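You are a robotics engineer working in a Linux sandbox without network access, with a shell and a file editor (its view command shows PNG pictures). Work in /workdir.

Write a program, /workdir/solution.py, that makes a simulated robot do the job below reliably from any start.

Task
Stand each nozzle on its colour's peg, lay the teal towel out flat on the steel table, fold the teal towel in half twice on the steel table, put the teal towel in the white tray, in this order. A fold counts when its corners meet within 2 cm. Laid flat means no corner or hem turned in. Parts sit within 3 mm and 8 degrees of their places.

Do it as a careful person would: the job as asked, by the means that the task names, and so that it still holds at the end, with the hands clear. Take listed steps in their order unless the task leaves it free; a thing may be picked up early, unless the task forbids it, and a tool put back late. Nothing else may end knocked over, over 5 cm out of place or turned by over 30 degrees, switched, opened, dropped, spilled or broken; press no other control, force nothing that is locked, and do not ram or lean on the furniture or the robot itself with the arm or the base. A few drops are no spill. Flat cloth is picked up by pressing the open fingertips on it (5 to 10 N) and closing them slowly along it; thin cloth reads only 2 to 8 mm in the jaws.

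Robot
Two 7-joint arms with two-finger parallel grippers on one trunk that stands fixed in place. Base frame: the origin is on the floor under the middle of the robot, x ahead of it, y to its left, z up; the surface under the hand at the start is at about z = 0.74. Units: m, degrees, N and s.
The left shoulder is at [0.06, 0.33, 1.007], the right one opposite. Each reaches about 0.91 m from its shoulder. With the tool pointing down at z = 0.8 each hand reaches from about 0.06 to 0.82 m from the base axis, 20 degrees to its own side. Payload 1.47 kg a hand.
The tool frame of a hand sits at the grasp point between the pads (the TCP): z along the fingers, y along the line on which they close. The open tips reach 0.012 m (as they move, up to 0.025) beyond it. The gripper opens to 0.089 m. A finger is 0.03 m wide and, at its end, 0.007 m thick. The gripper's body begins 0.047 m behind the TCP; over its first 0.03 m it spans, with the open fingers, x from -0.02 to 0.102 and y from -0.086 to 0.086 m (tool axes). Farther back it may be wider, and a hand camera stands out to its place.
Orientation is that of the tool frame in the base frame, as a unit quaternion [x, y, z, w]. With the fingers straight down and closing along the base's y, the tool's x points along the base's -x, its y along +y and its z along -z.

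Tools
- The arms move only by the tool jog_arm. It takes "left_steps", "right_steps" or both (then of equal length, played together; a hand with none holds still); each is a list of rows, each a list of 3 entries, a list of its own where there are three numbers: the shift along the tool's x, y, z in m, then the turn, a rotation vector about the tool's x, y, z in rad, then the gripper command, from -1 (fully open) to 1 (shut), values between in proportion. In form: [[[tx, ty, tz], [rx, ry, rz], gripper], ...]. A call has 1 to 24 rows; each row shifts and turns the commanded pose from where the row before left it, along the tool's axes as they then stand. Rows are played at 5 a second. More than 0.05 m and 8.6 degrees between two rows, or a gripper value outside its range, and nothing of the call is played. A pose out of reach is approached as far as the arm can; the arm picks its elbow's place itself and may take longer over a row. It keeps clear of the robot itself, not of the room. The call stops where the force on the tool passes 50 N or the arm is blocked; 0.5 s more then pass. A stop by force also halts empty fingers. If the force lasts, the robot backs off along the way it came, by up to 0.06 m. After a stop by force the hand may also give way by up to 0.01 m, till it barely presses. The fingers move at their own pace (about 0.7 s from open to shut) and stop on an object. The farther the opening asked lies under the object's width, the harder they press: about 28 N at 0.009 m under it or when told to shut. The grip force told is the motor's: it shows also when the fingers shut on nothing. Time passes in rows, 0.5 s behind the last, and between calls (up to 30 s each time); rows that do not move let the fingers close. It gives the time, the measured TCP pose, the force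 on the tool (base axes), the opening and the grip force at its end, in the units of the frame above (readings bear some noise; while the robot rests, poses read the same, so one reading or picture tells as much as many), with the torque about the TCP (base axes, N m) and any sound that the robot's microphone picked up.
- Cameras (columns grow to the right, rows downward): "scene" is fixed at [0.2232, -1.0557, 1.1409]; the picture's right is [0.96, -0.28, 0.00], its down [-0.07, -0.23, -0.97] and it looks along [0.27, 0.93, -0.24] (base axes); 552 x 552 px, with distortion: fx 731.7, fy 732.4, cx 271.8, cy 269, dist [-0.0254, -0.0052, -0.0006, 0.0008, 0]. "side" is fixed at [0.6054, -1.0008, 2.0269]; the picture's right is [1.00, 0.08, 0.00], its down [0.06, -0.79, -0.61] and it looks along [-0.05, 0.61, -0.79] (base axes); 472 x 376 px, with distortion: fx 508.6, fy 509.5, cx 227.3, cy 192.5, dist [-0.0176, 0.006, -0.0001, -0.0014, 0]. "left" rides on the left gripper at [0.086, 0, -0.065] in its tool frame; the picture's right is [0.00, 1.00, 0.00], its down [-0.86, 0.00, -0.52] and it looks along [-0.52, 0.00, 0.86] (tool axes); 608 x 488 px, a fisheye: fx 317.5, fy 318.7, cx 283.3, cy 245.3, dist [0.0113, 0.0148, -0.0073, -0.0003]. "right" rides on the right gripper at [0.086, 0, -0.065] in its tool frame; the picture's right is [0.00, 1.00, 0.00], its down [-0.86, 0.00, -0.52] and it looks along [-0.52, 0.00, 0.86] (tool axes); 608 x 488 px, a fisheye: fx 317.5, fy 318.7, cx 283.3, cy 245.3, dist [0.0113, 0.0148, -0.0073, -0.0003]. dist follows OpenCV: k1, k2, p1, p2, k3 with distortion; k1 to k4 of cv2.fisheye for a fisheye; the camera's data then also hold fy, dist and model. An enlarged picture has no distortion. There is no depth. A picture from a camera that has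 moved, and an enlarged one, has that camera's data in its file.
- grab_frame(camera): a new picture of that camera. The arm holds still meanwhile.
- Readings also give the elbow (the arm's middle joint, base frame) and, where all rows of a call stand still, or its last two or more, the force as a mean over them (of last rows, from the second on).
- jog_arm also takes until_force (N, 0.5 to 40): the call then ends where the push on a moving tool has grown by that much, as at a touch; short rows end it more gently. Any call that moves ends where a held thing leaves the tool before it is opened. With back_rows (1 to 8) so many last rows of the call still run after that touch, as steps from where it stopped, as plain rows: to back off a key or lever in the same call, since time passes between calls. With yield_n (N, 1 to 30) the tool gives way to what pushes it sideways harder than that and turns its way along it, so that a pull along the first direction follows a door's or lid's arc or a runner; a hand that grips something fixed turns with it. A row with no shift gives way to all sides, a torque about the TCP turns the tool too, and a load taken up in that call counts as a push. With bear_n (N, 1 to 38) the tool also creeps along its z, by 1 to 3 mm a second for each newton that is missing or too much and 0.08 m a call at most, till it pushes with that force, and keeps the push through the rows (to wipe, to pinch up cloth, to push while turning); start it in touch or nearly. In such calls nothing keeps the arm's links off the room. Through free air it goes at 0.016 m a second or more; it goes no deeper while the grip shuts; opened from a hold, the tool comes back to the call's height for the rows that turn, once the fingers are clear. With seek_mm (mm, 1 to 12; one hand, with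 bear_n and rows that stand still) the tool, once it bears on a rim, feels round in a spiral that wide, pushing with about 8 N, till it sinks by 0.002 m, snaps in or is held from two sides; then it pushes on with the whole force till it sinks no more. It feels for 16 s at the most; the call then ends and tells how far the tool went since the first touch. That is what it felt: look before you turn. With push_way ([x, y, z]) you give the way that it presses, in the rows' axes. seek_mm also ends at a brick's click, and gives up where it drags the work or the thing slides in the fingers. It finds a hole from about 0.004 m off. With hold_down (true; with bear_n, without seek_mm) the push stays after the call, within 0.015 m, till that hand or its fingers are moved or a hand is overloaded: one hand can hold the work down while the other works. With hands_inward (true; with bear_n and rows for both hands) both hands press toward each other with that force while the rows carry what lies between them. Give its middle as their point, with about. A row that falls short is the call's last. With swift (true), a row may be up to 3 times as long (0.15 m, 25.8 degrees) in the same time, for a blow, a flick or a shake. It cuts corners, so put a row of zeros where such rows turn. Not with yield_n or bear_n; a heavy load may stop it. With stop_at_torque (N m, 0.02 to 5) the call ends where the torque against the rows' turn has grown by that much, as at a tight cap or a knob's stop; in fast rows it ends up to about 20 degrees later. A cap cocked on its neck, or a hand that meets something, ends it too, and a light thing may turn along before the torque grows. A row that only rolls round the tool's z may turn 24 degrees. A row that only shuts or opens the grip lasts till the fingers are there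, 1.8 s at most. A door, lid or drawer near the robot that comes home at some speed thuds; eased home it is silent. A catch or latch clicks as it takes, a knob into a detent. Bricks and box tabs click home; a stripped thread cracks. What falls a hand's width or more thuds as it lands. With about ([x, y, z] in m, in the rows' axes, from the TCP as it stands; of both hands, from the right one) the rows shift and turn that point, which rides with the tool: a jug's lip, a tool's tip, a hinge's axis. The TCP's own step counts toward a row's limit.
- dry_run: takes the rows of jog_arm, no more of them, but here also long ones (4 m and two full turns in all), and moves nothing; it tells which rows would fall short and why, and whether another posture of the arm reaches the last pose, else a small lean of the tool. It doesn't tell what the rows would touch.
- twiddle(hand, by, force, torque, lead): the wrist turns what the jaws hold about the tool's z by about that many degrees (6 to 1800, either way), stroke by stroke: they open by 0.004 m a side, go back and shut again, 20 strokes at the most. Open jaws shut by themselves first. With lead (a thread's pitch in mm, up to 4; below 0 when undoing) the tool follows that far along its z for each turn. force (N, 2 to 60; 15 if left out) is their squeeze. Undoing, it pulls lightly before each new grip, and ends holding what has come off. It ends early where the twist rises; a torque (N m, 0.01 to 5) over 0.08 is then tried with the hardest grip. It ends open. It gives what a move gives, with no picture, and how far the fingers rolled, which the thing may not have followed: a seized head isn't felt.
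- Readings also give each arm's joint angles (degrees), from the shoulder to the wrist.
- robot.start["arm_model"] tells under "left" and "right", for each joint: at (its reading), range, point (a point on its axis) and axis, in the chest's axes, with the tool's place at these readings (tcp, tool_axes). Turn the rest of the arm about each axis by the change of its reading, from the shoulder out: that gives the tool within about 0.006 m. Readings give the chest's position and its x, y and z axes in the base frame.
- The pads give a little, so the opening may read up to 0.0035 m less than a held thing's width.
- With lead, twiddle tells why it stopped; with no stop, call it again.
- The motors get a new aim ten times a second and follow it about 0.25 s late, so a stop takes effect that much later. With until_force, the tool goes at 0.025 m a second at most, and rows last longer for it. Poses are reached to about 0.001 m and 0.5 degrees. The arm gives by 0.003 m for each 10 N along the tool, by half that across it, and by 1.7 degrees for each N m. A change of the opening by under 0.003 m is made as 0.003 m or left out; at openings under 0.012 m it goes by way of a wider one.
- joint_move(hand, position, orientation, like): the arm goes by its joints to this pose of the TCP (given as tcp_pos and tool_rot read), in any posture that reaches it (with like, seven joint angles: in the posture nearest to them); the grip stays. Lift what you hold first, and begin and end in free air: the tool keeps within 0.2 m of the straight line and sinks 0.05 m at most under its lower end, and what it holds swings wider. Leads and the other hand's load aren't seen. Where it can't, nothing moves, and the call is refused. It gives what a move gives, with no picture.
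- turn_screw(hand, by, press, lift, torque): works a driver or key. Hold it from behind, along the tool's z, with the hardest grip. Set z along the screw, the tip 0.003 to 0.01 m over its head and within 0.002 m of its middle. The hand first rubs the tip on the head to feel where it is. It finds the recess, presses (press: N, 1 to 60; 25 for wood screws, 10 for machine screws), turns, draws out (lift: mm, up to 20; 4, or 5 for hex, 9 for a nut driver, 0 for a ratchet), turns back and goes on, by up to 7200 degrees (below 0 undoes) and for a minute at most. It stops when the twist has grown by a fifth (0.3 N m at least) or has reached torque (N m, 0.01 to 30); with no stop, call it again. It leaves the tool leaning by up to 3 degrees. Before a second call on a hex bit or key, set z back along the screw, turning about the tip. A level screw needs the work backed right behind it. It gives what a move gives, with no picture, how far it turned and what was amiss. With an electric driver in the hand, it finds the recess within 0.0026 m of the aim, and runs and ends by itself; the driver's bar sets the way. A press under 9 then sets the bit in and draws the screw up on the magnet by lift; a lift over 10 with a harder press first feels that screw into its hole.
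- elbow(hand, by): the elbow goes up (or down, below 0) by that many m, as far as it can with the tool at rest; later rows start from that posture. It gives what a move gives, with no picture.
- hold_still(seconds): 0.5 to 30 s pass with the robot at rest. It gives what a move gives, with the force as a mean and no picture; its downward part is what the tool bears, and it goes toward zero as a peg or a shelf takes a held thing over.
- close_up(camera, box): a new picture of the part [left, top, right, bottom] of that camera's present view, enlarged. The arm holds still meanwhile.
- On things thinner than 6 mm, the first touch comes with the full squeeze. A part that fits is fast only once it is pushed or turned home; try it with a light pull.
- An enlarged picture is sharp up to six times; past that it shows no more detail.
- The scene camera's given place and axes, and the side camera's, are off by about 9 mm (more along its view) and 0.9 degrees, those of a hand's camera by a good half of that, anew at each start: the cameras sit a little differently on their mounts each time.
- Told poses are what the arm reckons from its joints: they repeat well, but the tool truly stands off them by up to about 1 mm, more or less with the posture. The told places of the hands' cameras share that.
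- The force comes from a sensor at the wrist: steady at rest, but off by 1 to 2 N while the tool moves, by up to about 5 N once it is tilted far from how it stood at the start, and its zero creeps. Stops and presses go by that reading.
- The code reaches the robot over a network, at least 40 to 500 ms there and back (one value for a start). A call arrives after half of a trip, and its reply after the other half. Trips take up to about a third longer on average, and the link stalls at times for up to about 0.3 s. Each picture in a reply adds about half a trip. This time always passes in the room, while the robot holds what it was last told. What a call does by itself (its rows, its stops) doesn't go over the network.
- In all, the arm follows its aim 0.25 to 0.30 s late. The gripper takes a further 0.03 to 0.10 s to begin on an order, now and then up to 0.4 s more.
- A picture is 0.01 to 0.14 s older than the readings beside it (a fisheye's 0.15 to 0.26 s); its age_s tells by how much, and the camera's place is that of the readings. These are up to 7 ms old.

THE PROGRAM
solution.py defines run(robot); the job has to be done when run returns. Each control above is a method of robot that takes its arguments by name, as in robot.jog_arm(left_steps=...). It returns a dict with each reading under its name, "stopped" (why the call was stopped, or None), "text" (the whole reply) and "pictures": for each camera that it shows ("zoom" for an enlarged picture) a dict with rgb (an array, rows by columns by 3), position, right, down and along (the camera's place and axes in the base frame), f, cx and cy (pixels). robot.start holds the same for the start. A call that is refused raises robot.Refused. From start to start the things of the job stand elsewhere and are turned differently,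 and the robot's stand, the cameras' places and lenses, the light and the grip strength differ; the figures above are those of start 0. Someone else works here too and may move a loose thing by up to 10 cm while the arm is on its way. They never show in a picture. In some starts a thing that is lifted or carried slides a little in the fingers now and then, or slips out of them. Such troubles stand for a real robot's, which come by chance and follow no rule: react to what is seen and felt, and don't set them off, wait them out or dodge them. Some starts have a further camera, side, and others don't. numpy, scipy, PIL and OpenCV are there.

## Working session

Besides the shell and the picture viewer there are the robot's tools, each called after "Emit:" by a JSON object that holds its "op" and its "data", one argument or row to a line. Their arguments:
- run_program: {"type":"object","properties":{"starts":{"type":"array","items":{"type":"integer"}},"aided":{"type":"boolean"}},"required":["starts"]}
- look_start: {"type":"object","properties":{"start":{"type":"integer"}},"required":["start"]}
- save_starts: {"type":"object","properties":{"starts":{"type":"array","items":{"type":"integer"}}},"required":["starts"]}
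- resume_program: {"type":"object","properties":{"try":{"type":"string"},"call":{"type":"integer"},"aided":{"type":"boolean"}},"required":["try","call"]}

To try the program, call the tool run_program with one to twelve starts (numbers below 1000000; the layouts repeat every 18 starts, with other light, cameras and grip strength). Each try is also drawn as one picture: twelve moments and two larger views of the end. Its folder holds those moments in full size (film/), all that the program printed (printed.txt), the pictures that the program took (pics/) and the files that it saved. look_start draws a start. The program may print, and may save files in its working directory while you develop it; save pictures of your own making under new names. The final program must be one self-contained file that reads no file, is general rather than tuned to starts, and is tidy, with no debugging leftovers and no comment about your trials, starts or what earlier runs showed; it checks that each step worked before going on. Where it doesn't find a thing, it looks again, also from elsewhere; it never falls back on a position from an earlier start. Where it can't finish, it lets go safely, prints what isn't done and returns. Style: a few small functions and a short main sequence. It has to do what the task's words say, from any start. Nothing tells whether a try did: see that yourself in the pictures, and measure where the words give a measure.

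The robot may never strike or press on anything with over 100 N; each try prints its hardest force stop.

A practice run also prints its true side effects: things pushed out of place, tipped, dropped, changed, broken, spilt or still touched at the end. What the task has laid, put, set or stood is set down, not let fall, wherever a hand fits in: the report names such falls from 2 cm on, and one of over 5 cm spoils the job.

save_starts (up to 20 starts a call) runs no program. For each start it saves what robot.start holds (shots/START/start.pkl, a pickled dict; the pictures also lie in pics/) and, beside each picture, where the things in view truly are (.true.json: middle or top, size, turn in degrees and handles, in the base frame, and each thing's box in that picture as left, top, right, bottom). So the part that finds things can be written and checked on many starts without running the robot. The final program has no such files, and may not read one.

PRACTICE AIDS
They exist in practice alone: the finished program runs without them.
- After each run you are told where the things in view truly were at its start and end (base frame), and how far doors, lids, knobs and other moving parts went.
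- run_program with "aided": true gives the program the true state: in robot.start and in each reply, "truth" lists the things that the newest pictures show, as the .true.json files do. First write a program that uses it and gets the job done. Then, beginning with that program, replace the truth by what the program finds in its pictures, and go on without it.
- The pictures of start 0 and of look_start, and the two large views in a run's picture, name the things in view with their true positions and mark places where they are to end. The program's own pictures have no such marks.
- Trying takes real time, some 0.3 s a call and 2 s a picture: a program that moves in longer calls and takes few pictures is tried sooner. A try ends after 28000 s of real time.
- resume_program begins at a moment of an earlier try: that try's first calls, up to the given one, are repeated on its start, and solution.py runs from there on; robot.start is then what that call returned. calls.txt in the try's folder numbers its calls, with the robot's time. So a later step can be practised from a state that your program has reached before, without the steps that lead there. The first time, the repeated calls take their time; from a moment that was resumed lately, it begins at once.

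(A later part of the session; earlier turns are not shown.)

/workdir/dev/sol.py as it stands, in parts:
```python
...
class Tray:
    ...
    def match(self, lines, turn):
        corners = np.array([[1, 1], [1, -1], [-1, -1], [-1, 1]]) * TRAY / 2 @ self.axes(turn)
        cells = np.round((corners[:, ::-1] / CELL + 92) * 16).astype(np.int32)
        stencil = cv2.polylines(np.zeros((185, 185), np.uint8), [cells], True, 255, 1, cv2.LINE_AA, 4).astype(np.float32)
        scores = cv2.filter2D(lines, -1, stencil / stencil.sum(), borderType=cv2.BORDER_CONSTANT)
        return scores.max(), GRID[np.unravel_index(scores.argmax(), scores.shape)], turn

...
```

Emit:
{"op": "run_program", "data": {
  "starts": [24,25,27,29,35,19],
  "aided": true
}}

```text
start 24: the program ran to its end; ended at 831 s after 444 calls; force stops 0; side effects: none; picture: runs/010_start24/film.png
truly, at the start (base frame, m): red flow nozzle middle [0.412, 0.389, 0.762], turned -8.0 degrees; yellow flow nozzle middle [0.49, 0.384, 0.762], turned 162.0 degrees; green flow nozzle middle [0.477, 0.226, 0.762], turned -67.0 degrees; blue flow nozzle middle [0.454, 0.284, 0.762], turned -94.0 degrees; teal towel middle [0.636, -0.061, 0.762], its own corners [[0.584, -0.056, 0.741], [0.565, -0.156, 0.741], [0.653, -0.118, 0.742], [0.747, 0.047, 0.741]], 31% lying open; steel table top [0.685, -0.05, 0.74], turned -90.0 degrees; white tray top [0.565, -0.365, 0.744], turned -90.0 degrees
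truly, at the end (base frame, m): red flow nozzle middle [0.541, 0.335, 0.772], turned -8.0 degrees; yellow flow nozzle middle [0.541, 0.282, 0.772], turned 163.0 degrees; green flow nozzle middle [0.54, 0.228, 0.772], turned -67.0 degrees; blue flow nozzle middle [0.54, 0.173, 0.772], turned -94.0 degrees; teal towel middle [0.614, -0.047, 0.745], its own corners [[0.541, -0.221, 0.741], [0.56, -0.224, 0.741], [0.6, 0.129, 0.741], [0.612, 0.137, 0.741]], 48% lying open; steel table top [0.685, -0.05, 0.74], turned -90.0 degrees; white tray top [0.564, -0.405, 0.744], turned -90.0 degrees; white tray middle [0.564, -0.405, 0.752], turned -90.0 degrees; bench multimeter range knob middle [0.579, -0.638, 0.949], turned to 0.0 degrees (shut 0.0, open 180.0)
truly, parts that move: bench multimeter range knob turns from 0 (shut) to 180 (open) degrees: 0 at the start, 0 to 0 on the way, 0 at the end
the towel could not be laid flat

start 25: the program ran to its end; ended at 553 s after 365 calls; force stops 0; side effects: none; picture: runs/010_start25/film.png
truly, at the start (base frame, m): red flow nozzle middle [0.419, 0.269, 0.762], turned 77.0 degrees; yellow flow nozzle middle [0.561, 0.27, 0.762], turned -36.0 degrees; green flow nozzle middle [0.422, 0.199, 0.762], turned -99.0 degrees; blue flow nozzle middle [0.373, 0.344, 0.762], turned 17.0 degrees; teal towel middle [0.534, 0.033, 0.759], its own corners [[0.476, 0.027, 0.741], [0.473, -0.086, 0.741], [0.542, -0.054, 0.762], [0.631, 0.151, 0.741]], 31% lying open; steel table top [0.635, 0.0, 0.74], turned -90.0 degrees; white tray top [0.515, -0.315, 0.744], turned -90.0 degrees; white tray middle [0.515, -0.315, 0.752], turned -90.0 degrees
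truly, at the end (base frame, m): red flow nozzle middle [0.49, 0.387, 0.772], turned 75.0 degrees; yellow flow nozzle middle [0.489, 0.331, 0.772], turned -44.0 degrees; green flow nozzle middle [0.491, 0.279, 0.772], turned -102.0 degrees; blue flow nozzle middle [0.491, 0.223, 0.772], turned 16.0 degrees; teal towel middle [0.526, 0.153, 0.76], its own corners [[0.547, 0.064, 0.764], [0.453, 0.236, 0.742], [0.669, 0.175, 0.741], [0.565, 0.188, 0.741]], 24% lying open; steel table top [0.635, 0.0, 0.74], turned -90.0 degrees; white tray top [0.509, -0.348, 0.744], turned -88.0 degrees; bench multimeter range knob middle [0.529, -0.588, 0.949], turned to 0.0 degrees (shut 0.0, open 180.0); cordless soldering iron middle [0.302, -0.63, 0.909], turned -6.0 degrees; reel of solder middle [0.31, -0.7, 0.911], turned -90.0 degrees; white tray middle [0.509, -0.348, 0.752], turned -88.0 degrees; bench multimeter middle [0.59, -0.716, 0.945], turned 180.0 degrees
truly, parts that move: bench multimeter range knob turns from 0 (shut) to 180 (open) degrees: 0 at the start, 0 to 0 on the way, 0 at the end
the towel could not be laid flat

start 27: the program ran to its end; ended at 995 s after 536 calls; force stops 0; side effects: none; picture: runs/010_start27/film.png
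truly, at the start (base frame, m): red flow nozzle middle [0.368, 0.346, 0.762], turned 87.0 degrees; yellow flow nozzle middle [0.353, 0.177, 0.762], turned 102.0 degrees; green flow nozzle middle [0.327, 0.288, 0.762], turned -72.0 degrees; blue flow nozzle middle [0.525, 0.152, 0.762], turned 106.0 degrees; teal towel middle [0.513, -0.079, 0.759], its own corners [[0.466, -0.067, 0.741], [0.412, -0.176, 0.741], [0.498, -0.184, 0.741], [0.535, -0.035, 0.81]], 28% lying open; steel table top [0.585, -0.05, 0.74], turned -90.0 degrees; white tray top [0.465, -0.365, 0.744], turned -90.0 degrees; white tray middle [0.465, -0.365, 0.752], turned -90.0 degrees
truly, at the end (base frame, m): red flow nozzle middle [0.484, 0.21, 0.752], turned -45.0 degrees; yellow flow nozzle middle [0.439, 0.282, 0.772], turned 75.0 degrees; green flow nozzle middle [0.327, 0.287, 0.762], turned -72.0 degrees; blue flow nozzle middle [0.439, 0.174, 0.772], turned 106.0 degrees; teal towel middle [0.502, 0.067, 0.751], its own corners [[0.565, -0.103, 0.767], [0.378, 0.043, 0.746], [0.53, 0.073, 0.761], [0.608, 0.085, 0.741]], 41% lying open; steel table top [0.585, -0.05, 0.74], turned -90.0 degrees; white tray top [0.459, -0.398, 0.744], turned -88.0 degrees; bench multimeter range knob middle [0.479, -0.638, 0.949], turned to 0.0 degrees (shut 0.0, open 180.0); cordless soldering iron middle [0.252, -0.68, 0.909], turned -6.0 degrees; white tray middle [0.459, -0.398, 0.752], turned -88.0 degrees; reel of solder middle [0.26, -0.75, 0.911], turned -90.0 degrees; bench multimeter middle [0.54, -0.765, 0.945], turned 180.0 degrees
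truly, parts that move: bench multimeter range knob turns from 0 (shut) to 180 (open) degrees: 0 at the start, 0 to 0 on the way, 0 at the end
the towel could not be laid flat

start 29: the program ran to its end; ended at 1157 s after 550 calls; force stops 0; side effects: none; picture: runs/010_start29/film.png
truly, at the start (base frame, m): red flow nozzle middle [0.509, 0.322, 0.762], turned 158.0 degrees; yellow flow nozzle middle [0.477, 0.247, 0.762], turned 104.0 degrees; green flow nozzle middle [0.477, 0.17, 0.762], turned 45.0 degrees; blue flow nozzle middle [0.482, 0.382, 0.762], turned -98.0 degrees; teal towel middle [0.635, -0.014, 0.755], its own corners [[0.581, -0.004, 0.741], [0.536, -0.121, 0.741], [0.635, -0.141, 0.741], [0.797, 0.061, 0.741]], 40% lying open; steel table top [0.735, 0.0, 0.74], turned -90.0 degrees; white tray top [0.615, -0.315, 0.744], turned -90.0 degrees; white tray middle [0.615, -0.315, 0.752], turned -90.0 degrees
truly, at the end (base frame, m): red flow nozzle middle [0.59, 0.386, 0.772], turned 158.0 degrees; yellow flow nozzle middle [0.59, 0.331, 0.772], turned 104.0 degrees; green flow nozzle middle [0.591, 0.278, 0.772], turned 45.0 degrees; blue flow nozzle middle [0.591, 0.223, 0.772], turned -102.0 degrees; teal towel middle [0.604, 0.129, 0.759], its own corners [[0.539, -0.04, 0.741], [0.616, 0.059, 0.741], [0.682, 0.172, 0.741], [0.659, 0.209, 0.756]], 22% lying open; steel table top [0.735, 0.0, 0.74], turned -90.0 degrees; white tray top [0.615, -0.354, 0.744], turned -90.0 degrees; cordless soldering iron middle [0.402, -0.63, 0.909], turned -6.0 degrees; bench multimeter range knob middle [0.629, -0.588, 0.949], turned to 0.0 degrees (shut 0.0, open 180.0); reel of solder middle [0.41, -0.7, 0.911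], turned -90.0 degrees; white tray middle [0.615, -0.354, 0.752], turned -90.0 degrees
truly, parts that move: bench multimeter range knob turns from 0 (shut) to 180 (open) degrees: 0 at the start, 0 to 0 on the way, 0 at the end
the towel could not be laid flat

start 35: the program ran to its end; ended at 453 s after 259 calls; force stops 0; side effects: none; picture: runs/010_start35/film.png
truly, at the start (base frame, m): red flow nozzle middle [0.52, 0.351, 0.762], turned -55.0 degrees; yellow flow nozzle middle [0.639, 0.2, 0.762], turned -155.0 degrees; green flow nozzle middle [0.575, 0.491, 0.762], turned -147.0 degrees; blue flow nozzle middle [0.572, 0.416, 0.762], turned -21.0 degrees; teal towel middle [0.66, 0.074, 0.761], its own corners [[0.609, 0.054, 0.741], [0.595, -0.032, 0.773], [0.693, -0.007, 0.76], [0.674, 0.102, 0.798]], 25% lying open; steel table top [0.785, 0.05, 0.74], turned -90.0 degrees; white tray top [0.665, -0.265, 0.744], turned -90.0 degrees; white tray middle [0.665, -0.265, 0.752], turned -90.0 degrees
truly, at the end (base frame, m): red flow nozzle middle [0.64, 0.435, 0.772], turned -52.0 degrees; yellow flow nozzle middle [0.64, 0.381, 0.772], turned -155.0 degrees; green flow nozzle middle [0.641, 0.327, 0.772], turned -147.0 degrees; blue flow nozzle middle [0.641, 0.274, 0.772], turned -19.0 degrees; teal towel middle [0.664, -0.155, 0.771], its own corners [[0.628, -0.127, 0.741], [0.654, -0.168, 0.743], [0.735, -0.161, 0.741], [0.596, -0.224, 0.748]], 15% lying open; steel table top [0.785, 0.05, 0.74], turned -90.0 degrees; white tray top [0.665, -0.302, 0.744], turned -90.0 degrees; white tray middle [0.665, -0.302, 0.752], turned -90.0 degrees
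truly, parts that move: bench multimeter range knob turns from 0 (shut) to 180 (open) degrees: 0 at the start, 0 to 0 on the way, 0 at the end
the towel could not be laid flat

start 19: the program ran to its end; ended at 1207 s after 579 calls; force stops 0; side effects: none; picture: runs/010_start19/film.png
truly, at the start (base frame, m): red flow nozzle middle [0.52, 0.223, 0.762], turned 56.0 degrees; yellow flow nozzle middle [0.599, 0.421, 0.762], turned 132.0 degrees; green flow nozzle middle [0.503, 0.281, 0.762], turned -149.0 degrees; blue flow nozzle middle [0.661, 0.227, 0.762], turned 146.0 degrees; teal towel middle [0.637, -0.069, 0.761], its own corners [[0.581, -0.064, 0.741], [0.526, -0.116, 0.761], [0.616, -0.151, 0.746], [0.713, -0.047, 0.796]], 26% lying open; steel table top [0.735, -0.05, 0.74], turned -90.0 degrees; white tray top [0.615, -0.365, 0.744], turned -90.0 degrees
truly, at the end (base frame, m): red flow nozzle middle [0.591, 0.336, 0.772], turned 57.0 degrees; yellow flow nozzle middle [0.591, 0.282, 0.772], turned 133.0 degrees; green flow nozzle middle [0.591, 0.228, 0.772], turned -149.0 degrees; blue flow nozzle middle [0.59, 0.174, 0.772], turned 146.0 degrees; teal towel middle [0.686, -0.055, 0.743], its own corners [[0.689, -0.254, 0.741], [0.591, -0.216, 0.741], [0.603, 0.143, 0.75], [0.666, 0.093, 0.742]], 64% lying open; steel table top [0.735, -0.05, 0.74], turned -90.0 degrees; white tray top [0.613, -0.406, 0.744], turned -90.0 degrees; white tray middle [0.613, -0.406, 0.752], turned -90.0 degrees; bench multimeter range knob middle [0.629, -0.638, 0.949], turned to 0.0 degrees (shut 0.0, open 180.0)
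truly, parts that move: bench multimeter range knob turns from 0 (shut) to 180 (open) degrees: 0 at the start, 0 to 0 on the way, 0 at the end
the towel could not be laid flat
```

```bash
cd /workdir/dev; cat > sm.py <<'E'
import sys,re,glob
for d in sorted(glob.glob(f'/workdir/runs/{sys.argv[1]}')):
    out='== '+d.split('/')[-1]
    for l in open(d+'/log.txt'):
        n,l=re.match(r'\[(\d+) \d+s\] *(.*)',l).groups(); w=l.split()
        if w[0] in('SPREAD','FOLD1','FOLD2','END','REFOLD1','PACKET'):
            o=re.search(r'open ([\d.]+)',l); out+=f"\n{n}:{w[0][:6]} {o and o.group(1)}"
            if len(sys.argv)>2 and (not o or float(o.group(1))>0.8 or w[0]!='SPREAD'): out+=' '+l[len(w[0]):].replace(', ',',')+'\n   '
        elif w[0]=='first': out+=f" first{w[1][0].upper()}"
        elif w[0]=='next': out+=f" >{w[1][0].upper()}{w[-1]}"
        elif w[0]=='changed' and float(w[2])>0.25: out+=f" chg{w[2][:4]}"
        elif w[0]=='lifted': out+=' w'+'/'.join(f"{float(x)*1000:.1f}" for x in w[1].strip('[]').split(','))
        elif w[0]=='taut': out+=f" T{w[1][:5]}"
        elif w[0]=='LOST': out+=f" LOST{w[3][:4]}"
        elif w[0] in('MISS','caught'): out+=f" {w[0]}{n}"
        elif w[0]=='VARIANT': out+=l[7:]
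    print(out)
E
python sm.py '010*'
```

```text
== 010_start19 {lay:[0.04,0.004] fold:[0.03,0.005,0.012] release:open}
79:SPREAD 0.26 firstR w2.4 >L[3,0.015] w2.8 T0.351 >R[0,0.006] w0.8 LOST0.19
131:SPREAD 0.19 firstL w2.4
153:SPREAD 0.28 firstR w2.4 >L[2,0.005] w1.6 T0.434 >R[3,0.005] w2.4 T0.256 >L[1,0.016] w2.4 T0.431 >R[0,0.004] w2.4 T0.224 >L[3,0.005] w2.4 T0.305 >R[1,0.015] w3.2 T0.425
269:SPREAD 0.35 firstR w2.4
291:SPREAD 0.15 firstR w2.0 >L[3,0.004] w2.4 T0.408 >R[1,0.046] w2.0 T0.389
336:SPREAD 0.46 firstR w2.0 >L[2,0.005] w2.0 T0.415 >R[1,0.03] w2.4 T0.341
384:SPREAD 0.34 w2.0/0.0
401:SPREAD 0.35 firstL w2.4 >R[0,0.005] w0.0 >R[0,0.004] w2.0 T0.44 >L[2,0.004] w2.0 T0.417 >R[3,0.028] w3.6 T0.233 >L[0,0.002] w1.6 T0.329
505:SPREAD 0.36 firstR w5.6
533:SPREAD 0.21 firstR w2.8 >L[3,0.016] w2.4 T0.367 >R[0,0.004] w2.0 T0.341
== 010_start24 {lay:[0.03,0.006] fold:[0.04,0.003,0.012] release:open}
79:SPREAD 0.31 firstR w2.0 >L[3,0.005] w2.5 T0.452 >R[0,0.002] w2.0 T0.346
124:SPREAD 0.53 firstL w0.0
138:SPREAD 0.53 firstR w2.5 >L[2,0.005] w2.7 T0.397
181:SPREAD 0.23 firstR w2.0 >L[2,0.005] w2.0 T0.448 >R[1,0.023] w2.5 T0.339 >L[3,0.039] w8.0 T0.400 >R[0,0.005] w2.0 T0.367
264:SPREAD 0.42 firstL w2.0 >R[0,0.003] w2.0 T0.388 >L[2,0.076] w2.5 T0.369 >R[0,0.037] w2.5 T0.343
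330:SPREAD 0.41 firstR w2.0 >L[3,0.048] w3.2 T0.351 >R[1,0.029] w3.2 T0.340
375:SPREAD 0.44 w0.0/0.5
392:SPREAD 0.43 w2.5/2.5
411:SPREAD 0.47 w2.5/1.5
430:SPREAD 0.48 w2.5/0.5
== 010_start25 {lay:[0.04,0.004] fold:[0.04,0.003,0.012] release:wipe}
93:SPREAD 0.31 firstL w2.4 >R[1,0.005] w2.4 T0.448 >L[3,0.004] w0.0 >L[3,0.004] w1.9 T0.444 >R[0,0.003] w1.9 T0.355
172:SPREAD 0.71 w0.0/0.0
189:SPREAD 0.72 w0.0/0.0
206:SPREAD 0.71 w0.0/2.4
223:SPREAD 0.69 w0.0/1.9
240:SPREAD 0.69 w0.0/1.9
257:SPREAD 0.69 w0.0/1.9
274:SPREAD 0.69 w0.0/1.9
291:SPREAD 0.68 w0.0/2.4
308:SPREAD 0.67 firstL w1.9 >R[0,0.012] w2.9 T0.437 >L[3,0.078] w3.6 T0.325
== 010_start27 {lay:[0.04,0.004] fold:[0.03,0.005,0.012] release:open} caught74
110:SPREAD 0.28 firstR w2.0 >L[3,0.004] w2.0 T0.450 >R[0,0.004] w2.0 T0.356
155:SPREAD 0.71 w2.0/2.3
174:SPREAD 0.7 firstL w2.0 >R[0,0.005] w2.0 T0.440 >L[3,0.004] w2.3 T0.334 >R[1,0.004] w2.0 T0.462 >L[0,0.004] w2.0 T0.236 >R[2,0.003] w2.0 T0.425
279:SPREAD 0.31 firstR w2.0 >L[3,0.004] w2.0 T0.456 >R[0,0.004] w2.0 T0.364
324:SPREAD 0.79 w1.6/0.0
341:SPREAD 0.76 w0.0/2.0
358:SPREAD 0.75 w0.0/2.0
375:SPREAD 0.75 w0.0/0.0
392:SPREAD 0.75 firstL w2.9 >R[1,0.009] w2.3 T0.396 >L[2,0.005] w2.0 T0.340
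437:SPREAD 0.56 firstR w2.0 >L[2,0.003] w1.6 T0.441 >R[3,0.006] w2.0 T0.239 >L[0,0.004] w1.6 T0.336 >R[1,0.007] w2.9 T0.246 >L[2,0.004] w2.0 T0.315
== 010_start29 {lay:[0.03,0.006] fold:[0.03,0.005,0.012] release:wipe}
82:SPREAD 0.4 firstR w2.3 >L[3,0.004] w2.3 T0.424 >R[2,0.003] w1.5 T0.241 >L[1,0.006] w2.3 T0.351
143:SPREAD 0.69 firstL w1.9 >R[3,0.074] w3.0 T0.360 >L[1,0.013] w2.7 T0.362
188:SPREAD 0.33 firstR w1.9 >L[0,0.065] w0.0 >L[0,0.064] w1.9 T0.404 >R[2,0.012] w2.3 T0.399 >L[0,0.047] w1.9 T0.410 >R[3,0.032] w3.0 T0.342
287:SPREAD 0.35 firstL w2.7 >R[2,0.004] w1.9 T0.398 >L[0,0.071] w3.0 T0.388 >R[3,0.05] w2.3 T0.341
353:SPREAD 0.34 w1.9/0.0
370:SPREAD 0.34 firstL w0.8
388:SPREAD 0.22 firstR w9.5 >L[3,0.029] w2.7 T0.379 >R[0,0.005] w1.9 T0.356
433:SPREAD 0.41 w2.3/0.4
450:SPREAD 0.41 firstL w2.3 >R[0,0.051] w2.3 T0.404 >L[3,0.01] w3.0 T0.318 >R[0,0.004] w1.9 T0.337 >L[2,0.003] w0.8 T0.422
530:SPREAD 0.34 firstL w2.7
== 010_start35 {lay:[0.04,0.004] fold:[0.04,0.003,0.012] release:wipe}
81:SPREAD 0.25 firstR w3.2
103:SPREAD 0.25 firstR w2.7
125:SPREAD 0.23 firstR w3.2
148:SPREAD 0.19 firstR w0.0
162:SPREAD 0.22 firstR w2.1
184:SPREAD 0.22 firstR chg0.25
190:SPREAD 0.22 firstR w4.0
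212:SPREAD 0.21 firstR w0.0
226:SPREAD 0.25 firstR w0.0
240:SPREAD 0.26 firstR w2.1
```

```bash
cd /workdir/dev; wc -l *.py; cat p0_head.py p1_view.py p2_rig.py
```

```text
    77 base0.py
    84 base1.py
    13 build.py
    35 cam0.py
    76 dbg.py
    18 e1.py
    27 e2.py
    12 e3.py
     9 e4.py
    12 e5.py
     6 e6.py
    34 e7.py
    76 e8.py
    25 e9.py
    15 off.py
    57 p0_head.py
    72 p1_view.py
   185 p2_rig.py
   105 p3_survey.py
   110 p4_nozzles.py
    91 p5_see.py
    97 p6_cloth.py
   151 p7_spread.py
   116 p8_fold.py
    17 sm.py
  1087 sol.py
    13 t1.py
    17 t10.py
    25 t2.py
    28 t3.py
    19 t4.py
    19 t5.py
    14 t6.py
    28 t7.py
    21 t8.py
    13 t9.py
     5 tr.py
    14 view.py
  2823 total
"""Nozzles onto their pegs, then the towel: spread, folded twice and put in the tray.

Lengths are in m and angles in degrees, in the robot's base frame.
"""
import itertools
import time
from collections import namedtuple

import cv2
import numpy as np
from scipy import ndimage
from scipy.optimize import least_squares
from scipy.spatial.transform import Rotation

HANDS = ("left", "right")
SIDE = {"left": 1, "right": -1}
SHOULDER = {hand: np.array([0.06, 0.33 * SIDE[hand], 1.007]) for hand in HANDS}
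TABLE = 0.74                    # height of the table top
OPEN = 0.089                    # widest opening of a gripper
TIPS = 0.025                    # nearly shut fingertips reach this far beyond the TCP
WALL_GAP = 0.015                # at least this much lies between the table's left edge and the wall
OTHER = {"left": "right", "right": "left"}
HOME = {hand: np.array([0.46, 0.26 * SIDE[hand], 1.02, 180 * SIDE[hand], 0, 0, OPEN]) for hand in HANDS}

HUES = {"red": (2, 14), "yellow": (42, 12), "green": (127, 25), "blue": (225, 18), "teal": (179, 24)}
COLOURS = ("red", "yellow", "green", "blue")
DISC_Z, DISC_RADIUS, PEG_HEIGHT = TABLE + 0.010, 0.017, 0.030
BODY_RADIUS, BODY_LENGTH, BODY_MIDDLE = 0.011, 0.025, 0.0215    # a nozzle's coloured part
LENGTH, WIDTH = 0.385, 0.27     # the towel
TRAY = np.array([0.266, 0.236])  # the middle line of the tray's rim
RIM_Z = TABLE + 0.024


class Unfinished(Exception):
    """A step cannot be completed."""


def unit(vector):
    return np.asarray(vector, float) / (np.linalg.norm(vector, axis=-1, keepdims=True) + 1e-12)


def heading(degrees):
    return np.stack([np.cos(np.radians(degrees)), np.sin(np.radians(degrees))], -1)


def bearing(vector):
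    return np.degrees(np.arctan2(vector[..., 1], vector[..., 0]))


def wrapped(degrees, period=360):
    return (degrees + period / 2) % period - period / 2


def distance(a, b):
    return np.linalg.norm(np.asarray(a) - b, axis=-1)


# ---------------------------------------------------------------- pictures

class View:
    """A hand camera's picture; `fix` (shift, turn, in the camera's axes) corrects its told pose."""

    def __init__(self, picture, fix):
        self.picture = picture
        told = np.array([picture["right"], picture["down"], picture["along"]])
        self.axes = Rotation.from_rotvec(fix[3:]).as_matrix() @ told
        self.origin = picture["position"] + fix[:3] @ told
        self.focal = np.array([picture["f"], picture.get("fy", picture["f"])])
        self.centre = np.array([picture["cx"], picture["cy"]])
        self.fisheye = picture["dist"] if picture.get("model") == "fisheye" else None
        self._balanced = None

    def bend(self, angle):
        if self.fisheye is None:
            return np.tan(angle)
        return angle * np.polyval([*self.fisheye[::-1], 1], angle ** 2)

    def project(self, points):
        local = (np.asarray(points) - self.origin) @ self.axes.T
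        angle = np.arctan2(np.linalg.norm(local[..., :2], axis=-1, keepdims=True), local[..., 2:])
        return unit(local[..., :2]) * self.bend(np.minimum(angle, 1.45)) * self.focal + self.centre

    def rays(self, pixels):
        flat = (np.asarray(pixels, float) - self.centre) / self.focal
        angles = np.linspace(0, 1.45, 1500)
        angle = np.interp(np.linalg.norm(flat, axis=-1, keepdims=True), self.bend(angles), angles)
        return np.concatenate([unit(flat) * np.sin(angle), np.cos(angle)], -1) @ self.axes

    def on_plane(self, pixels, z):
        rays = self.rays(pixels)
        return (self.origin + rays * (z - self.origin[2]) / np.minimum(rays[..., 2:], -0.01))[..., :2]

    def sample(self, image, points, z):
        """What `image` shows at these (x, y) places on the level z."""
        pixels = self.project(np.concatenate([points, np.full_like(points[..., :1], z)], -1)).astype(np.float32)
        return cv2.remap(image, pixels[..., 0], pixels[..., 1], cv2.INTER_LINEAR)

    @property
    def balanced(self):
        """The picture with the grey of the room scaled to (1, 1, 1)."""
        if self._balanced is None:
            image = cv2.GaussianBlur(self.picture["rgb"].astype(np.float32), (0, 0), 0.7)
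            pixels = image.reshape(-1, 3)[::7]
            value = pixels.max(1)
            grey = (value > np.percentile(value, 60)) & (pixels.min(1) > 0.7 * value)
            self._balanced = image / (np.median(pixels[grey], 0) if grey.any() else value.mean()).astype(np.float32)
        return self._balanced

    def mask(self, colour):
        hue, saturation, value = cv2.split(cv2.cvtColor(self.balanced, cv2.COLOR_RGB2HSV))
        middle, spread = HUES[colour]
        near = np.abs((hue - middle + 180) % 360 - 180) < spread
        vivid = saturation > (0.42 if colour in ("red", "yellow") else 0.28)
        return (near & vivid & (saturation * value > 0.07)).astype(np.uint8)

    def blobs(self, colour, z, least=3e-5):
        """Patches of a colour, as (place, area, outline in pixels), taken to lie on the level z."""
        found = []
        for outline in cv2.findContours(self.mask(colour), cv2.RETR_EXTERNAL, cv2.CHAIN_APPROX_NONE)[0]:
            if cv2.contourArea(outline) < 12:
                continue
            pixels = outline[:, 0].astype(float)
            moments = cv2.moments(cv2.convexHull((self.on_plane(pixels, z) * 1000).astype(np.float32)))
            area = moments["m00"] * 1e-6
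            if least < area < 3e-3:
                found.append((np.array([moments["m10"], moments["m01"]]) / moments["m00"] / 1000, area, pixels))
        return found


# ---------------------------------------------------------------- arms

def attitude(yaw, lean):
    """Fingers down, turned by `yaw` (0: camera toward the robot), the tips swung by `lean` (x, y)."""
    return (Rotation.from_rotvec([lean[1], -lean[0], 0], degrees=True)
            * Rotation.from_euler("z", yaw, degrees=True) * Rotation.from_quat([0, 1, 0, 0]))


def reaching_lean(hand, point):
    """The least outward lean of the fingers with which the arm reaches a point with some bend to spare."""
    offset = np.asarray(point) - SHOULDER[hand]
    for tilt in range(0, 46):
        cos, sin = heading(tilt)
        if np.hypot(np.hypot(*offset[:2]) - 0.25 * sin - 0.076 * cos, offset[2] + 0.25 * cos - 0.076 * sin) < 0.625:
            break
    return tilt * unit(offset[:2])


class Arm:
    """An arm's kinematics, to foresee what it reaches and where its elbow goes."""

    def __init__(self, model, chest):
        self.at, self.range = np.array(model["at"]), np.array(model["range"])
        self.axes, self.points = np.array(model["axis"]), np.array(model["point"]) + chest
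        self.tcp, self.tool = np.array(model["tcp"]) + chest, np.array(model["tool_axes"]).T

    def chain(self, joints):
        """The joints' points and axes, the TCP and the tool's axes at these joint angles."""
        turns = Rotation.from_rotvec(self.axes * (joints - self.at)[:, None], degrees=True).as_matrix()
        turn, shift, points, axes = np.eye(3), np.zeros(3), [], []
        for point, axis, own in zip(self.points, self.axes, turns):
            points.append(turn @ point + shift)
            axes.append(turn @ axis)
            shift, turn = shift + turn @ (point - own @ point), turn @ own
        return np.array(points), np.array(axes), turn @ self.tcp + shift, turn @ self.tool

    def settle(self, joints, pose, swivel=0.0):
        """The least change of the joints that reaches a pose, after `swivel` degrees of self-motion."""
        goal = attitude(pose[3], pose[4:6]).as_matrix()
        for step in range(3):
            points, axes, tcp, tool = self.chain(joints)
            jacobian = np.c_[np.cross(axes, tcp - points), axes].T
            error = np.r_[pose[:3] - tcp, Rotation.from_matrix(goal @ tool.T).as_rotvec()]
            joints = joints + np.degrees(np.linalg.lstsq(jacobian, error, rcond=1e-3)[0])
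            if swivel and not step:
                free = np.linalg.svd(jacobian)[2][-1]
                joints = joints + swivel * free * np.sign(free[0] - free[2])
        return joints

    def sweep(self, joints, track):
        """How far to the left the elbow's housing gets along a track; inf if a joint nears its limit."""
        widest = -np.inf
        for pose in track:
            joints = self.settle(joints, pose)
            points, axes = self.chain(joints)[:2]
            widest = max(widest, points[3, 1] + 0.13 * max(axes[3, 1], 0.45))
            if np.any(np.abs(joints - self.range.mean(1)) > np.ptp(self.range, axis=1) / 2 - 2):
                return np.inf
        return widest


class Rig:
    """Both arms, driven by absolute poses [x, y, z, yaw, lean x, lean y, opening]."""

    def __init__(self, robot):
        self.robot = robot
        self.reading = dict(robot.start)
        self.fix = {hand: np.zeros(6) for hand in HANDS}
        self.left_arm = Arm(robot.start["arm_model"]["left"], robot.start["chest position"])
        self.wall = 0.49                    # until it is seen: as near as leaves room for the arm
        self.aim = {}
        for hand in HANDS:
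            yaw = SIDE[hand] * (self.reading[hand + "_joint angles"][6] + 170)
            gap = 0 if self.reading[hand + "_grasp_force"] > 5 else self.width(hand)
            self.aim[hand] = np.array([0, 0, 0, yaw, 0, 0, gap])
            self.sync(hand)

    def call(self, control, **arguments):
        reply = getattr(self.robot, control)(**arguments)
        self.reading.update(reply)
        return reply

    def place(self, hand):
        return np.array(self.reading[hand + "_tcp_pos"])

    def force(self, hand):
        return np.array(self.reading[hand + "_wrist_force"])

    def width(self, hand):
        return self.reading[hand + "_grip_width"]

    def look(self, hand):
        time.sleep(0.35)                    # a picture is older than its readings: let the arm come to rest
        return View(self.call("grab_frame", camera=hand)["pictures"][hand], self.fix[hand])

    def sync(self, hand):
        """Take the measured pose as the commanded one."""
        measured = Rotation.from_quat(self.reading[hand + "_tool_rot"])
        along = measured.apply([0, 0, 1])
        lean = unit(along[:2]) * np.degrees(np.arctan2(np.hypot(*along[:2]), -along[2]))
        last = self.aim[hand][3]
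        yaw = last - (attitude(last, lean).inv() * measured).as_rotvec(degrees=True)[2]
        self.aim[hand] = np.r_[self.place(hand), yaw, lean, self.aim[hand][6]]

    def pose(self, hand, at=(), z=None, yaw=None, lean=None, gap=None):
        """The present pose with the given parts changed."""
        pose = self.aim[hand].copy()
        pose[:len(at)] = at
        for part, value in ((2, z), (3, yaw), (slice(4, 6), lean), (6, gap)):
            if value is not None:
                pose[part] = value
        return pose

    def reaching(self, hand, point, yaw=None, gap=None):
        return self.pose(hand, point, yaw=yaw, lean=reaching_lean(hand, point), gap=gap)

    def rows(self, hand, track):
        rows = []
        for a, b in zip([self.aim[hand], *track], track):
            back = attitude(a[3], a[4:6]).inv()
            rows.append([back.apply(b[:3] - a[:3]).round(6).tolist(),
                         (back * attitude(b[3], b[4:6])).as_rotvec().round(6).tolist(),
                         float(np.clip(1 - 2 * b[6] / OPEN, -1, 1))])
        return rows

    def tuck_elbow(self, track):
        """Swivel the left elbow beforehand if the track would swing it against the wall."""
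        here, now = self.aim["left"], np.array(self.reading["left_joint angles"])
        widest = self.left_arm.sweep(now, track)
        if widest < self.wall - 0.012 or distance(here[:3], np.array(track)[:, :3]).max() < 0.02:
            return
        options = [(widest, now)]
        for swivel in (-10, 10):
            joints = now
            for count in range(1, 8):
                joints = self.left_arm.settle(joints, here, swivel)
                widest = self.left_arm.sweep(joints, [here, *track])
                options.append((max(widest, self.wall - 0.05) + 0.0015 * count, joints))
                if widest < self.wall - 0.05:
                    break
        best = min(options, key=lambda option: option[0])[1]
        note("  tuck", options[0][0], min(o[0] for o in options), now, best.round())  #D
        if best is not now:
            try:
                self.call("joint_move", hand="left", position=here[:3].tolist(), like=best.tolist(),
                          orientation=attitude(here[3], here[4:6]).as_quat().tolist())
            except self.robot.Refused:
                return
            self.sync("left")

    def play(self, tracks, **options):
        """Play one pose a row; tells whether the hands went all the way."""
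        arrived = True
        for first in range(0, len(next(iter(tracks.values()))), 24):
            part = {hand: track[first:first + 24] for hand, track in tracks.items()}
            if "left" in part:
                self.tuck_elbow(part["left"])
            reply = self.call("jog_arm", **{hand + "_steps": self.rows(hand, part[hand]) for hand in part}, **options)
            for hand in part:
                self.aim[hand] = part[hand][-1].copy()
                astray = distance(self.aim[hand][:3], self.place(hand)) > (0.003 if "out of reach" in reply["text"] else 0.015)
                if astray and not reply["stopped"]: note("  MISS", hand, self.aim[hand], self.place(hand))  #D
                if reply["stopped"] or "bear_n" in options or astray:
                    self.sync(hand)
                    arrived = False
            if reply["stopped"]:
                break
        return arrived

    def move(self, ways, step=0.045, **options):
        """Go straight from pose to pose; `ways` holds equally many poses for each hand that moves."""
        turn = 22 if options.get("swift") else 8
        tracks = {hand: [self.aim[hand]] for hand in ways}
        for poses in zip(*ways.values()):
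            changes = [pose - tracks[hand][-1] for hand, pose in zip(ways, poses)]
            count = max(max(np.linalg.norm(c[:3]) / step, (abs(c[3]) + np.hypot(*c[4:6])) / turn) for c in changes)
            count = max(1, int(np.ceil(count - 1e-6)))
            for hand, pose in zip(ways, poses):
                tracks[hand] += list(np.linspace(tracks[hand][-1], pose, count + 1)[1:])
        return self.play({hand: track[1:] for hand, track in tracks.items()}, **options)

    def go(self, hand, at=(), z=None, yaw=None, lean=None, gap=None, **options):
        return self.move({hand: [self.pose(hand, at, z, yaw, lean, gap)]}, **options)
```

```bash
cd /workdir/dev; cat p5_see.py p6_cloth.py
```

```text
# ---------------------------------------------------------------- seeing the towel and the tray

CELL = 0.002
GRID = np.stack(np.meshgrid(np.arange(0.2, 1.1, CELL), np.arange(-0.7, 0.7, CELL), indexing="ij"), -1)
CLOTH_Z = TABLE + 0.002
Tip = namedtuple("Tip", "place inward flaw")


def look_down(rig, bench):
    """Both cameras' views of the middle of the table."""
    rig.move({hand: [rig.pose(hand, (bench.front + 0.10, bench.middle + 0.15 * SIDE[hand], 1.05), yaw=180 * SIDE[hand],
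                              lean=(20, -8 * SIDE[hand]), gap=OPEN)] for hand in HANDS}, swift=True)
    return [rig.look(hand) for hand in HANDS]


def cloth_in(view, points):
    return view.sample(view.mask("teal").astype(np.float32), points, CLOTH_Z) > 0.5


class Towel:
    """The towel's outline on the table top, as far as all views agree on it."""

    def __init__(self, views):
        self.views = views
        seen = np.all([cloth_in(view, GRID) for view in views], 0).astype(np.uint8)
        outlines = cv2.findContours(seen, cv2.RETR_EXTERNAL, cv2.CHAIN_APPROX_NONE)[0]
        outline = max(outlines, key=cv2.contourArea, default=np.zeros((1, 1, 2), np.int32))
        self.mask = cv2.drawContours(np.zeros_like(seen), [outline], 0, 1, cv2.FILLED)
        self.outline = GRID[outline[:, 0, 1], outline[:, 0, 0]]
        self.area = self.mask.sum() * CELL ** 2
        centre, size, turn = cv2.minAreaRect((self.outline * 1000).astype(np.float32))
        self.centre, self.size = np.array(centre) / 1000, np.sort(size)[::-1] / 1000
        self.along = heading((turn + 90 * (size[0] < size[1])) % 180)       # the long side, pointing left
        self.across = np.array([self.along[1], -self.along[0]])             # the short side, pointing away

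    def covers(self, points):
        cells = np.clip(np.round((points - GRID[0, 0]) / CELL).astype(int), 0, np.array(self.mask.shape) - 1)
        return self.mask[cells[..., 0], cells[..., 1]] > 0

    def tips(self):
        """The outline's points; the flaw (degrees) is small for a square corner between straight hems."""
        ring = ndimage.gaussian_filter1d(self.outline, 0.8, axis=0, mode="wrap")
        run = np.cumsum(distance(ring, np.roll(ring, 1, 0)))
        marks = np.arange(0, run[-1], CELL)
        ring = np.stack([np.interp(marks, run, part, period=run[-1]) for part in ring.T], 1) if len(marks) else ring
        ahead, behind = (np.array([bearing(np.roll(ring, way * count, 0) - ring) for count in (6, 12, 20)]) for way in (-1, 1))
        angles = (behind - ahead) % 360
        sharpness = angles[:2].mean(0)
        tips = []
        for i in np.flatnonzero((sharpness == ndimage.minimum_filter1d(sharpness, 21, mode="wrap")) & (angles[1] < 135)):
            bends = sum(abs(wrapped(leg[0, i] - leg[2, i])) for leg in (ahead, behind))
            flaw = np.abs(angles[:, i] - [104, 97, 94]).mean() + 0.5 * bends
            tips.append(Tip(ring[i], heading(ahead[1, i] + angles[1, i] / 2), flaw))
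        return tips

    def corner(self, left, far):
        """The outline's farthest point toward a corner of the box around it; `left` and `far` are 1 or -1."""
        return self.outline[(self.outline @ (left * self.along + far * self.across)).argmax()]

    def bluntness(self):
        """By how much each corner falls short of the box around the outline."""
        return [distance(self.corner(left, far), self.centre + self.size / 2 * (left, far) @ [self.along, self.across])
                for left in (1, -1) for far in (1, -1)]


class Tray:
    """The tray, found by the thin bright line of its rim."""

    def __init__(self, view):
        level = np.log(view.sample(view.balanced.mean(-1), GRID, RIM_Z) + 0.05)
        lines = np.minimum(cv2.morphologyEx(level, cv2.MORPH_TOPHAT, np.ones((5, 5), np.uint8)), 0.15)
        lines = cv2.GaussianBlur(lines - cv2.blur(lines, (9, 9)), (0, 0), 0.8)
        self.score, self.centre, self.turn = max((self.match(lines, turn) for turn in np.arange(-45, 46, 1.5)),
                                                 key=lambda match: match[0])

    @staticmethod
    def axes(turn):
        return heading(np.array([turn, turn + 90]))

    def match(self, lines, turn):
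        corners = np.array([[1, 1], [1, -1], [-1, -1], [-1, 1]]) * TRAY / 2 @ self.axes(turn)
        cells = np.round((corners[:, ::-1] / CELL + 92) * 16).astype(np.int32)
        stencil = cv2.polylines(np.zeros((185, 185), np.uint8), [cells], True, 255, 1, cv2.LINE_AA, 4).astype(np.float32)
        scores = cv2.filter2D(lines, -1, stencil / stencil.sum(), borderType=cv2.BORDER_CONSTANT)
        return scores.max(), GRID[np.unravel_index(scores.argmax(), scores.shape)], turn

    def outside(self, points):
        """How far points lie outside the rim; below 0 inside it."""
        return (np.abs((points - self.centre) @ self.axes(self.turn).T) - TRAY / 2).max(-1)


# ---------------------------------------------------------------- handling cloth

TOUCH_Z = TABLE + TIPS          # TCP height at which the fingertips meet the table
Grip = namedtuple("Grip", "place closing camera gap")    # bearings of the jaws' line and, roughly, of the camera


def grip_pose(rig, hand, grip, z):
    """The pose for a grip, leaning only about the jaws' line so that both fingertips stay level."""
    need = reaching_lean(hand, (*grip.place, TOUCH_Z))
    closing = grip.closing
    if need.any():
        closing = bearing(need) + 90 + np.clip(wrapped(closing - bearing(need) - 90, 180), -55, 55)
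    yaws = SIDE[hand] * ((SIDE[hand] * (closing + 90) - 25) % 180 + np.array([25, 205]))
    yaw = max((yaw for yaw in yaws if abs(yaw) < 305), key=lambda yaw: -heading(yaw) @ heading(grip.camera))
    lean = heading(yaw) * (need @ need) / (need @ heading(yaw)) if need.any() else need
    return rig.pose(hand, grip.place, z, yaw, lean, grip.gap)


def holds(rig, hand):
    return rig.aim[hand][6] == 0 and rig.width(hand) > 0.0007


def still_there(rig, hand, towel, place):
    patch = place + np.stack(np.meshgrid(*[np.arange(-0.03, 0.031, CELL)] * 2), -1)
    changed = np.mean(cloth_in(rig.look(hand), patch) != towel.covers(patch))
    note("  changed", hand, changed)  #D
    return changed < 0.25


def pinch(rig, towel, grips):
    """Press the open fingertips on the cloth, close them along it and lift a little; tells whether all hold."""
    above = {hand: grip_pose(rig, hand, grip, TOUCH_Z + 0.09) for hand, grip in grips.items()}
    rig.move({hand: [pose] for hand, pose in above.items()}, swift=True)
    if not all(distance(rig.place(hand), above[hand][:3]) < 0.006 and still_there(rig, hand, towel, grip.place)
               for hand, grip in grips.items()):
        return False
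    rig.move({hand: [rig.pose(hand, z=TOUCH_Z + 0.03)] for hand in grips})
    for hand in grips:
        rig.go(hand, z=TOUCH_Z - 0.005, until_force=4)
    rig.move({hand: [rig.pose(hand, z=rig.aim[hand][2] - 0.0045)] for hand in grips})
    note("  press", [(rig.aim[hand].round(3), rig.force(hand)[2]) for hand in grips])  #D
    rig.move({hand: [rig.pose(hand, gap=share * grip.gap) for share in (0.7, 0.4, 0)] for hand, grip in grips.items()})
    zoom(grips)  #D
    rig.move({hand: [rig.pose(hand, z=rig.aim[hand][2] + 0.02)] for hand in grips}, step=0.01)
    note("  lifted", [rig.width(hand) for hand in grips])  #D
    if all(holds(rig, hand) for hand in grips):
        return True
    rig.move({hand: [rig.pose(hand, z=rig.aim[hand][2] - 0.012)] for hand in grips})
    let_go(rig, grips)
    return False


def let_go(rig, hands, gap=0.035):
    rig.move({hand: [rig.pose(hand, gap=gap)] for hand in hands})
    zoom(hands)  #D
    rig.move({hand: [rig.pose(hand, z=max(rig.aim[hand][2] + 0.03, TOUCH_Z + 0.09))] for hand in hands})


def park(rig, bench, hand):
    rig.move({hand: [rig.pose(hand, (0.38, bench.middle + 0.37 * SIDE[hand], 1.08), yaw=180 * SIDE[hand], lean=(0, 0))]},
             swift=True)


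def span_of(rig):
    return distance(rig.place("left"), rig.place("right"))


def carry(rig, bench, span, stations, **options):
    """Move both hands abreast, `span` apart, through (distance from the front edge, height) stations."""
    ways = {hand: [rig.reaching(hand, (bench.front + x, bench.middle + SIDE[hand] * span / 2, TOUCH_Z + height),
                                yaw=SIDE[hand] * np.clip(SIDE[hand] * rig.aim[hand][3], 135, 290))
                   for x, height in stations] for hand in HANDS}
    rig.move(ways, **options)
    return all(holds(rig, hand) for hand in HANDS)


def set_down(rig, bench):
    """Bring whatever cloth is still held down onto the middle of the table, and let go of it."""
    hands = [hand for hand in HANDS if holds(rig, hand)]
    if len(hands) == 2:
        carry(rig, bench, min(span_of(rig), 0.3), [(0.2, 0.01)])
    elif hands:
        trail(rig, bench, hands[0])
        rig.move({hands[0]: [rig.reaching(hands[0], (bench.front + 0.24, bench.middle + 0.16 * SIDE[hands[0]], TOUCH_Z + 0.01))]})
    let_go(rig, HANDS)


def trail(rig, bench, hand):
    """Hang the towel from one pinch and draw it across the table, so that its farthest corner trails behind."""
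    side = SIDE[hand]
    rig.move({OTHER[hand]: [rig.pose(OTHER[hand], z=max(rig.aim[OTHER[hand]][2], 0.9), gap=OPEN)]})
    park(rig, bench, OTHER[hand])
    rig.move({hand: [rig.pose(hand, z=max(rig.aim[hand][2], TOUCH_Z + 0.15)),
                     rig.reaching(hand, (bench.front + 0.16, bench.middle - 0.10 * side, TOUCH_Z + 0.43), yaw=200 * side),
                     rig.reaching(hand, (bench.front + 0.19, bench.middle + 0.21 * side, TOUCH_Z + 0.25), yaw=200 * side)]})
```

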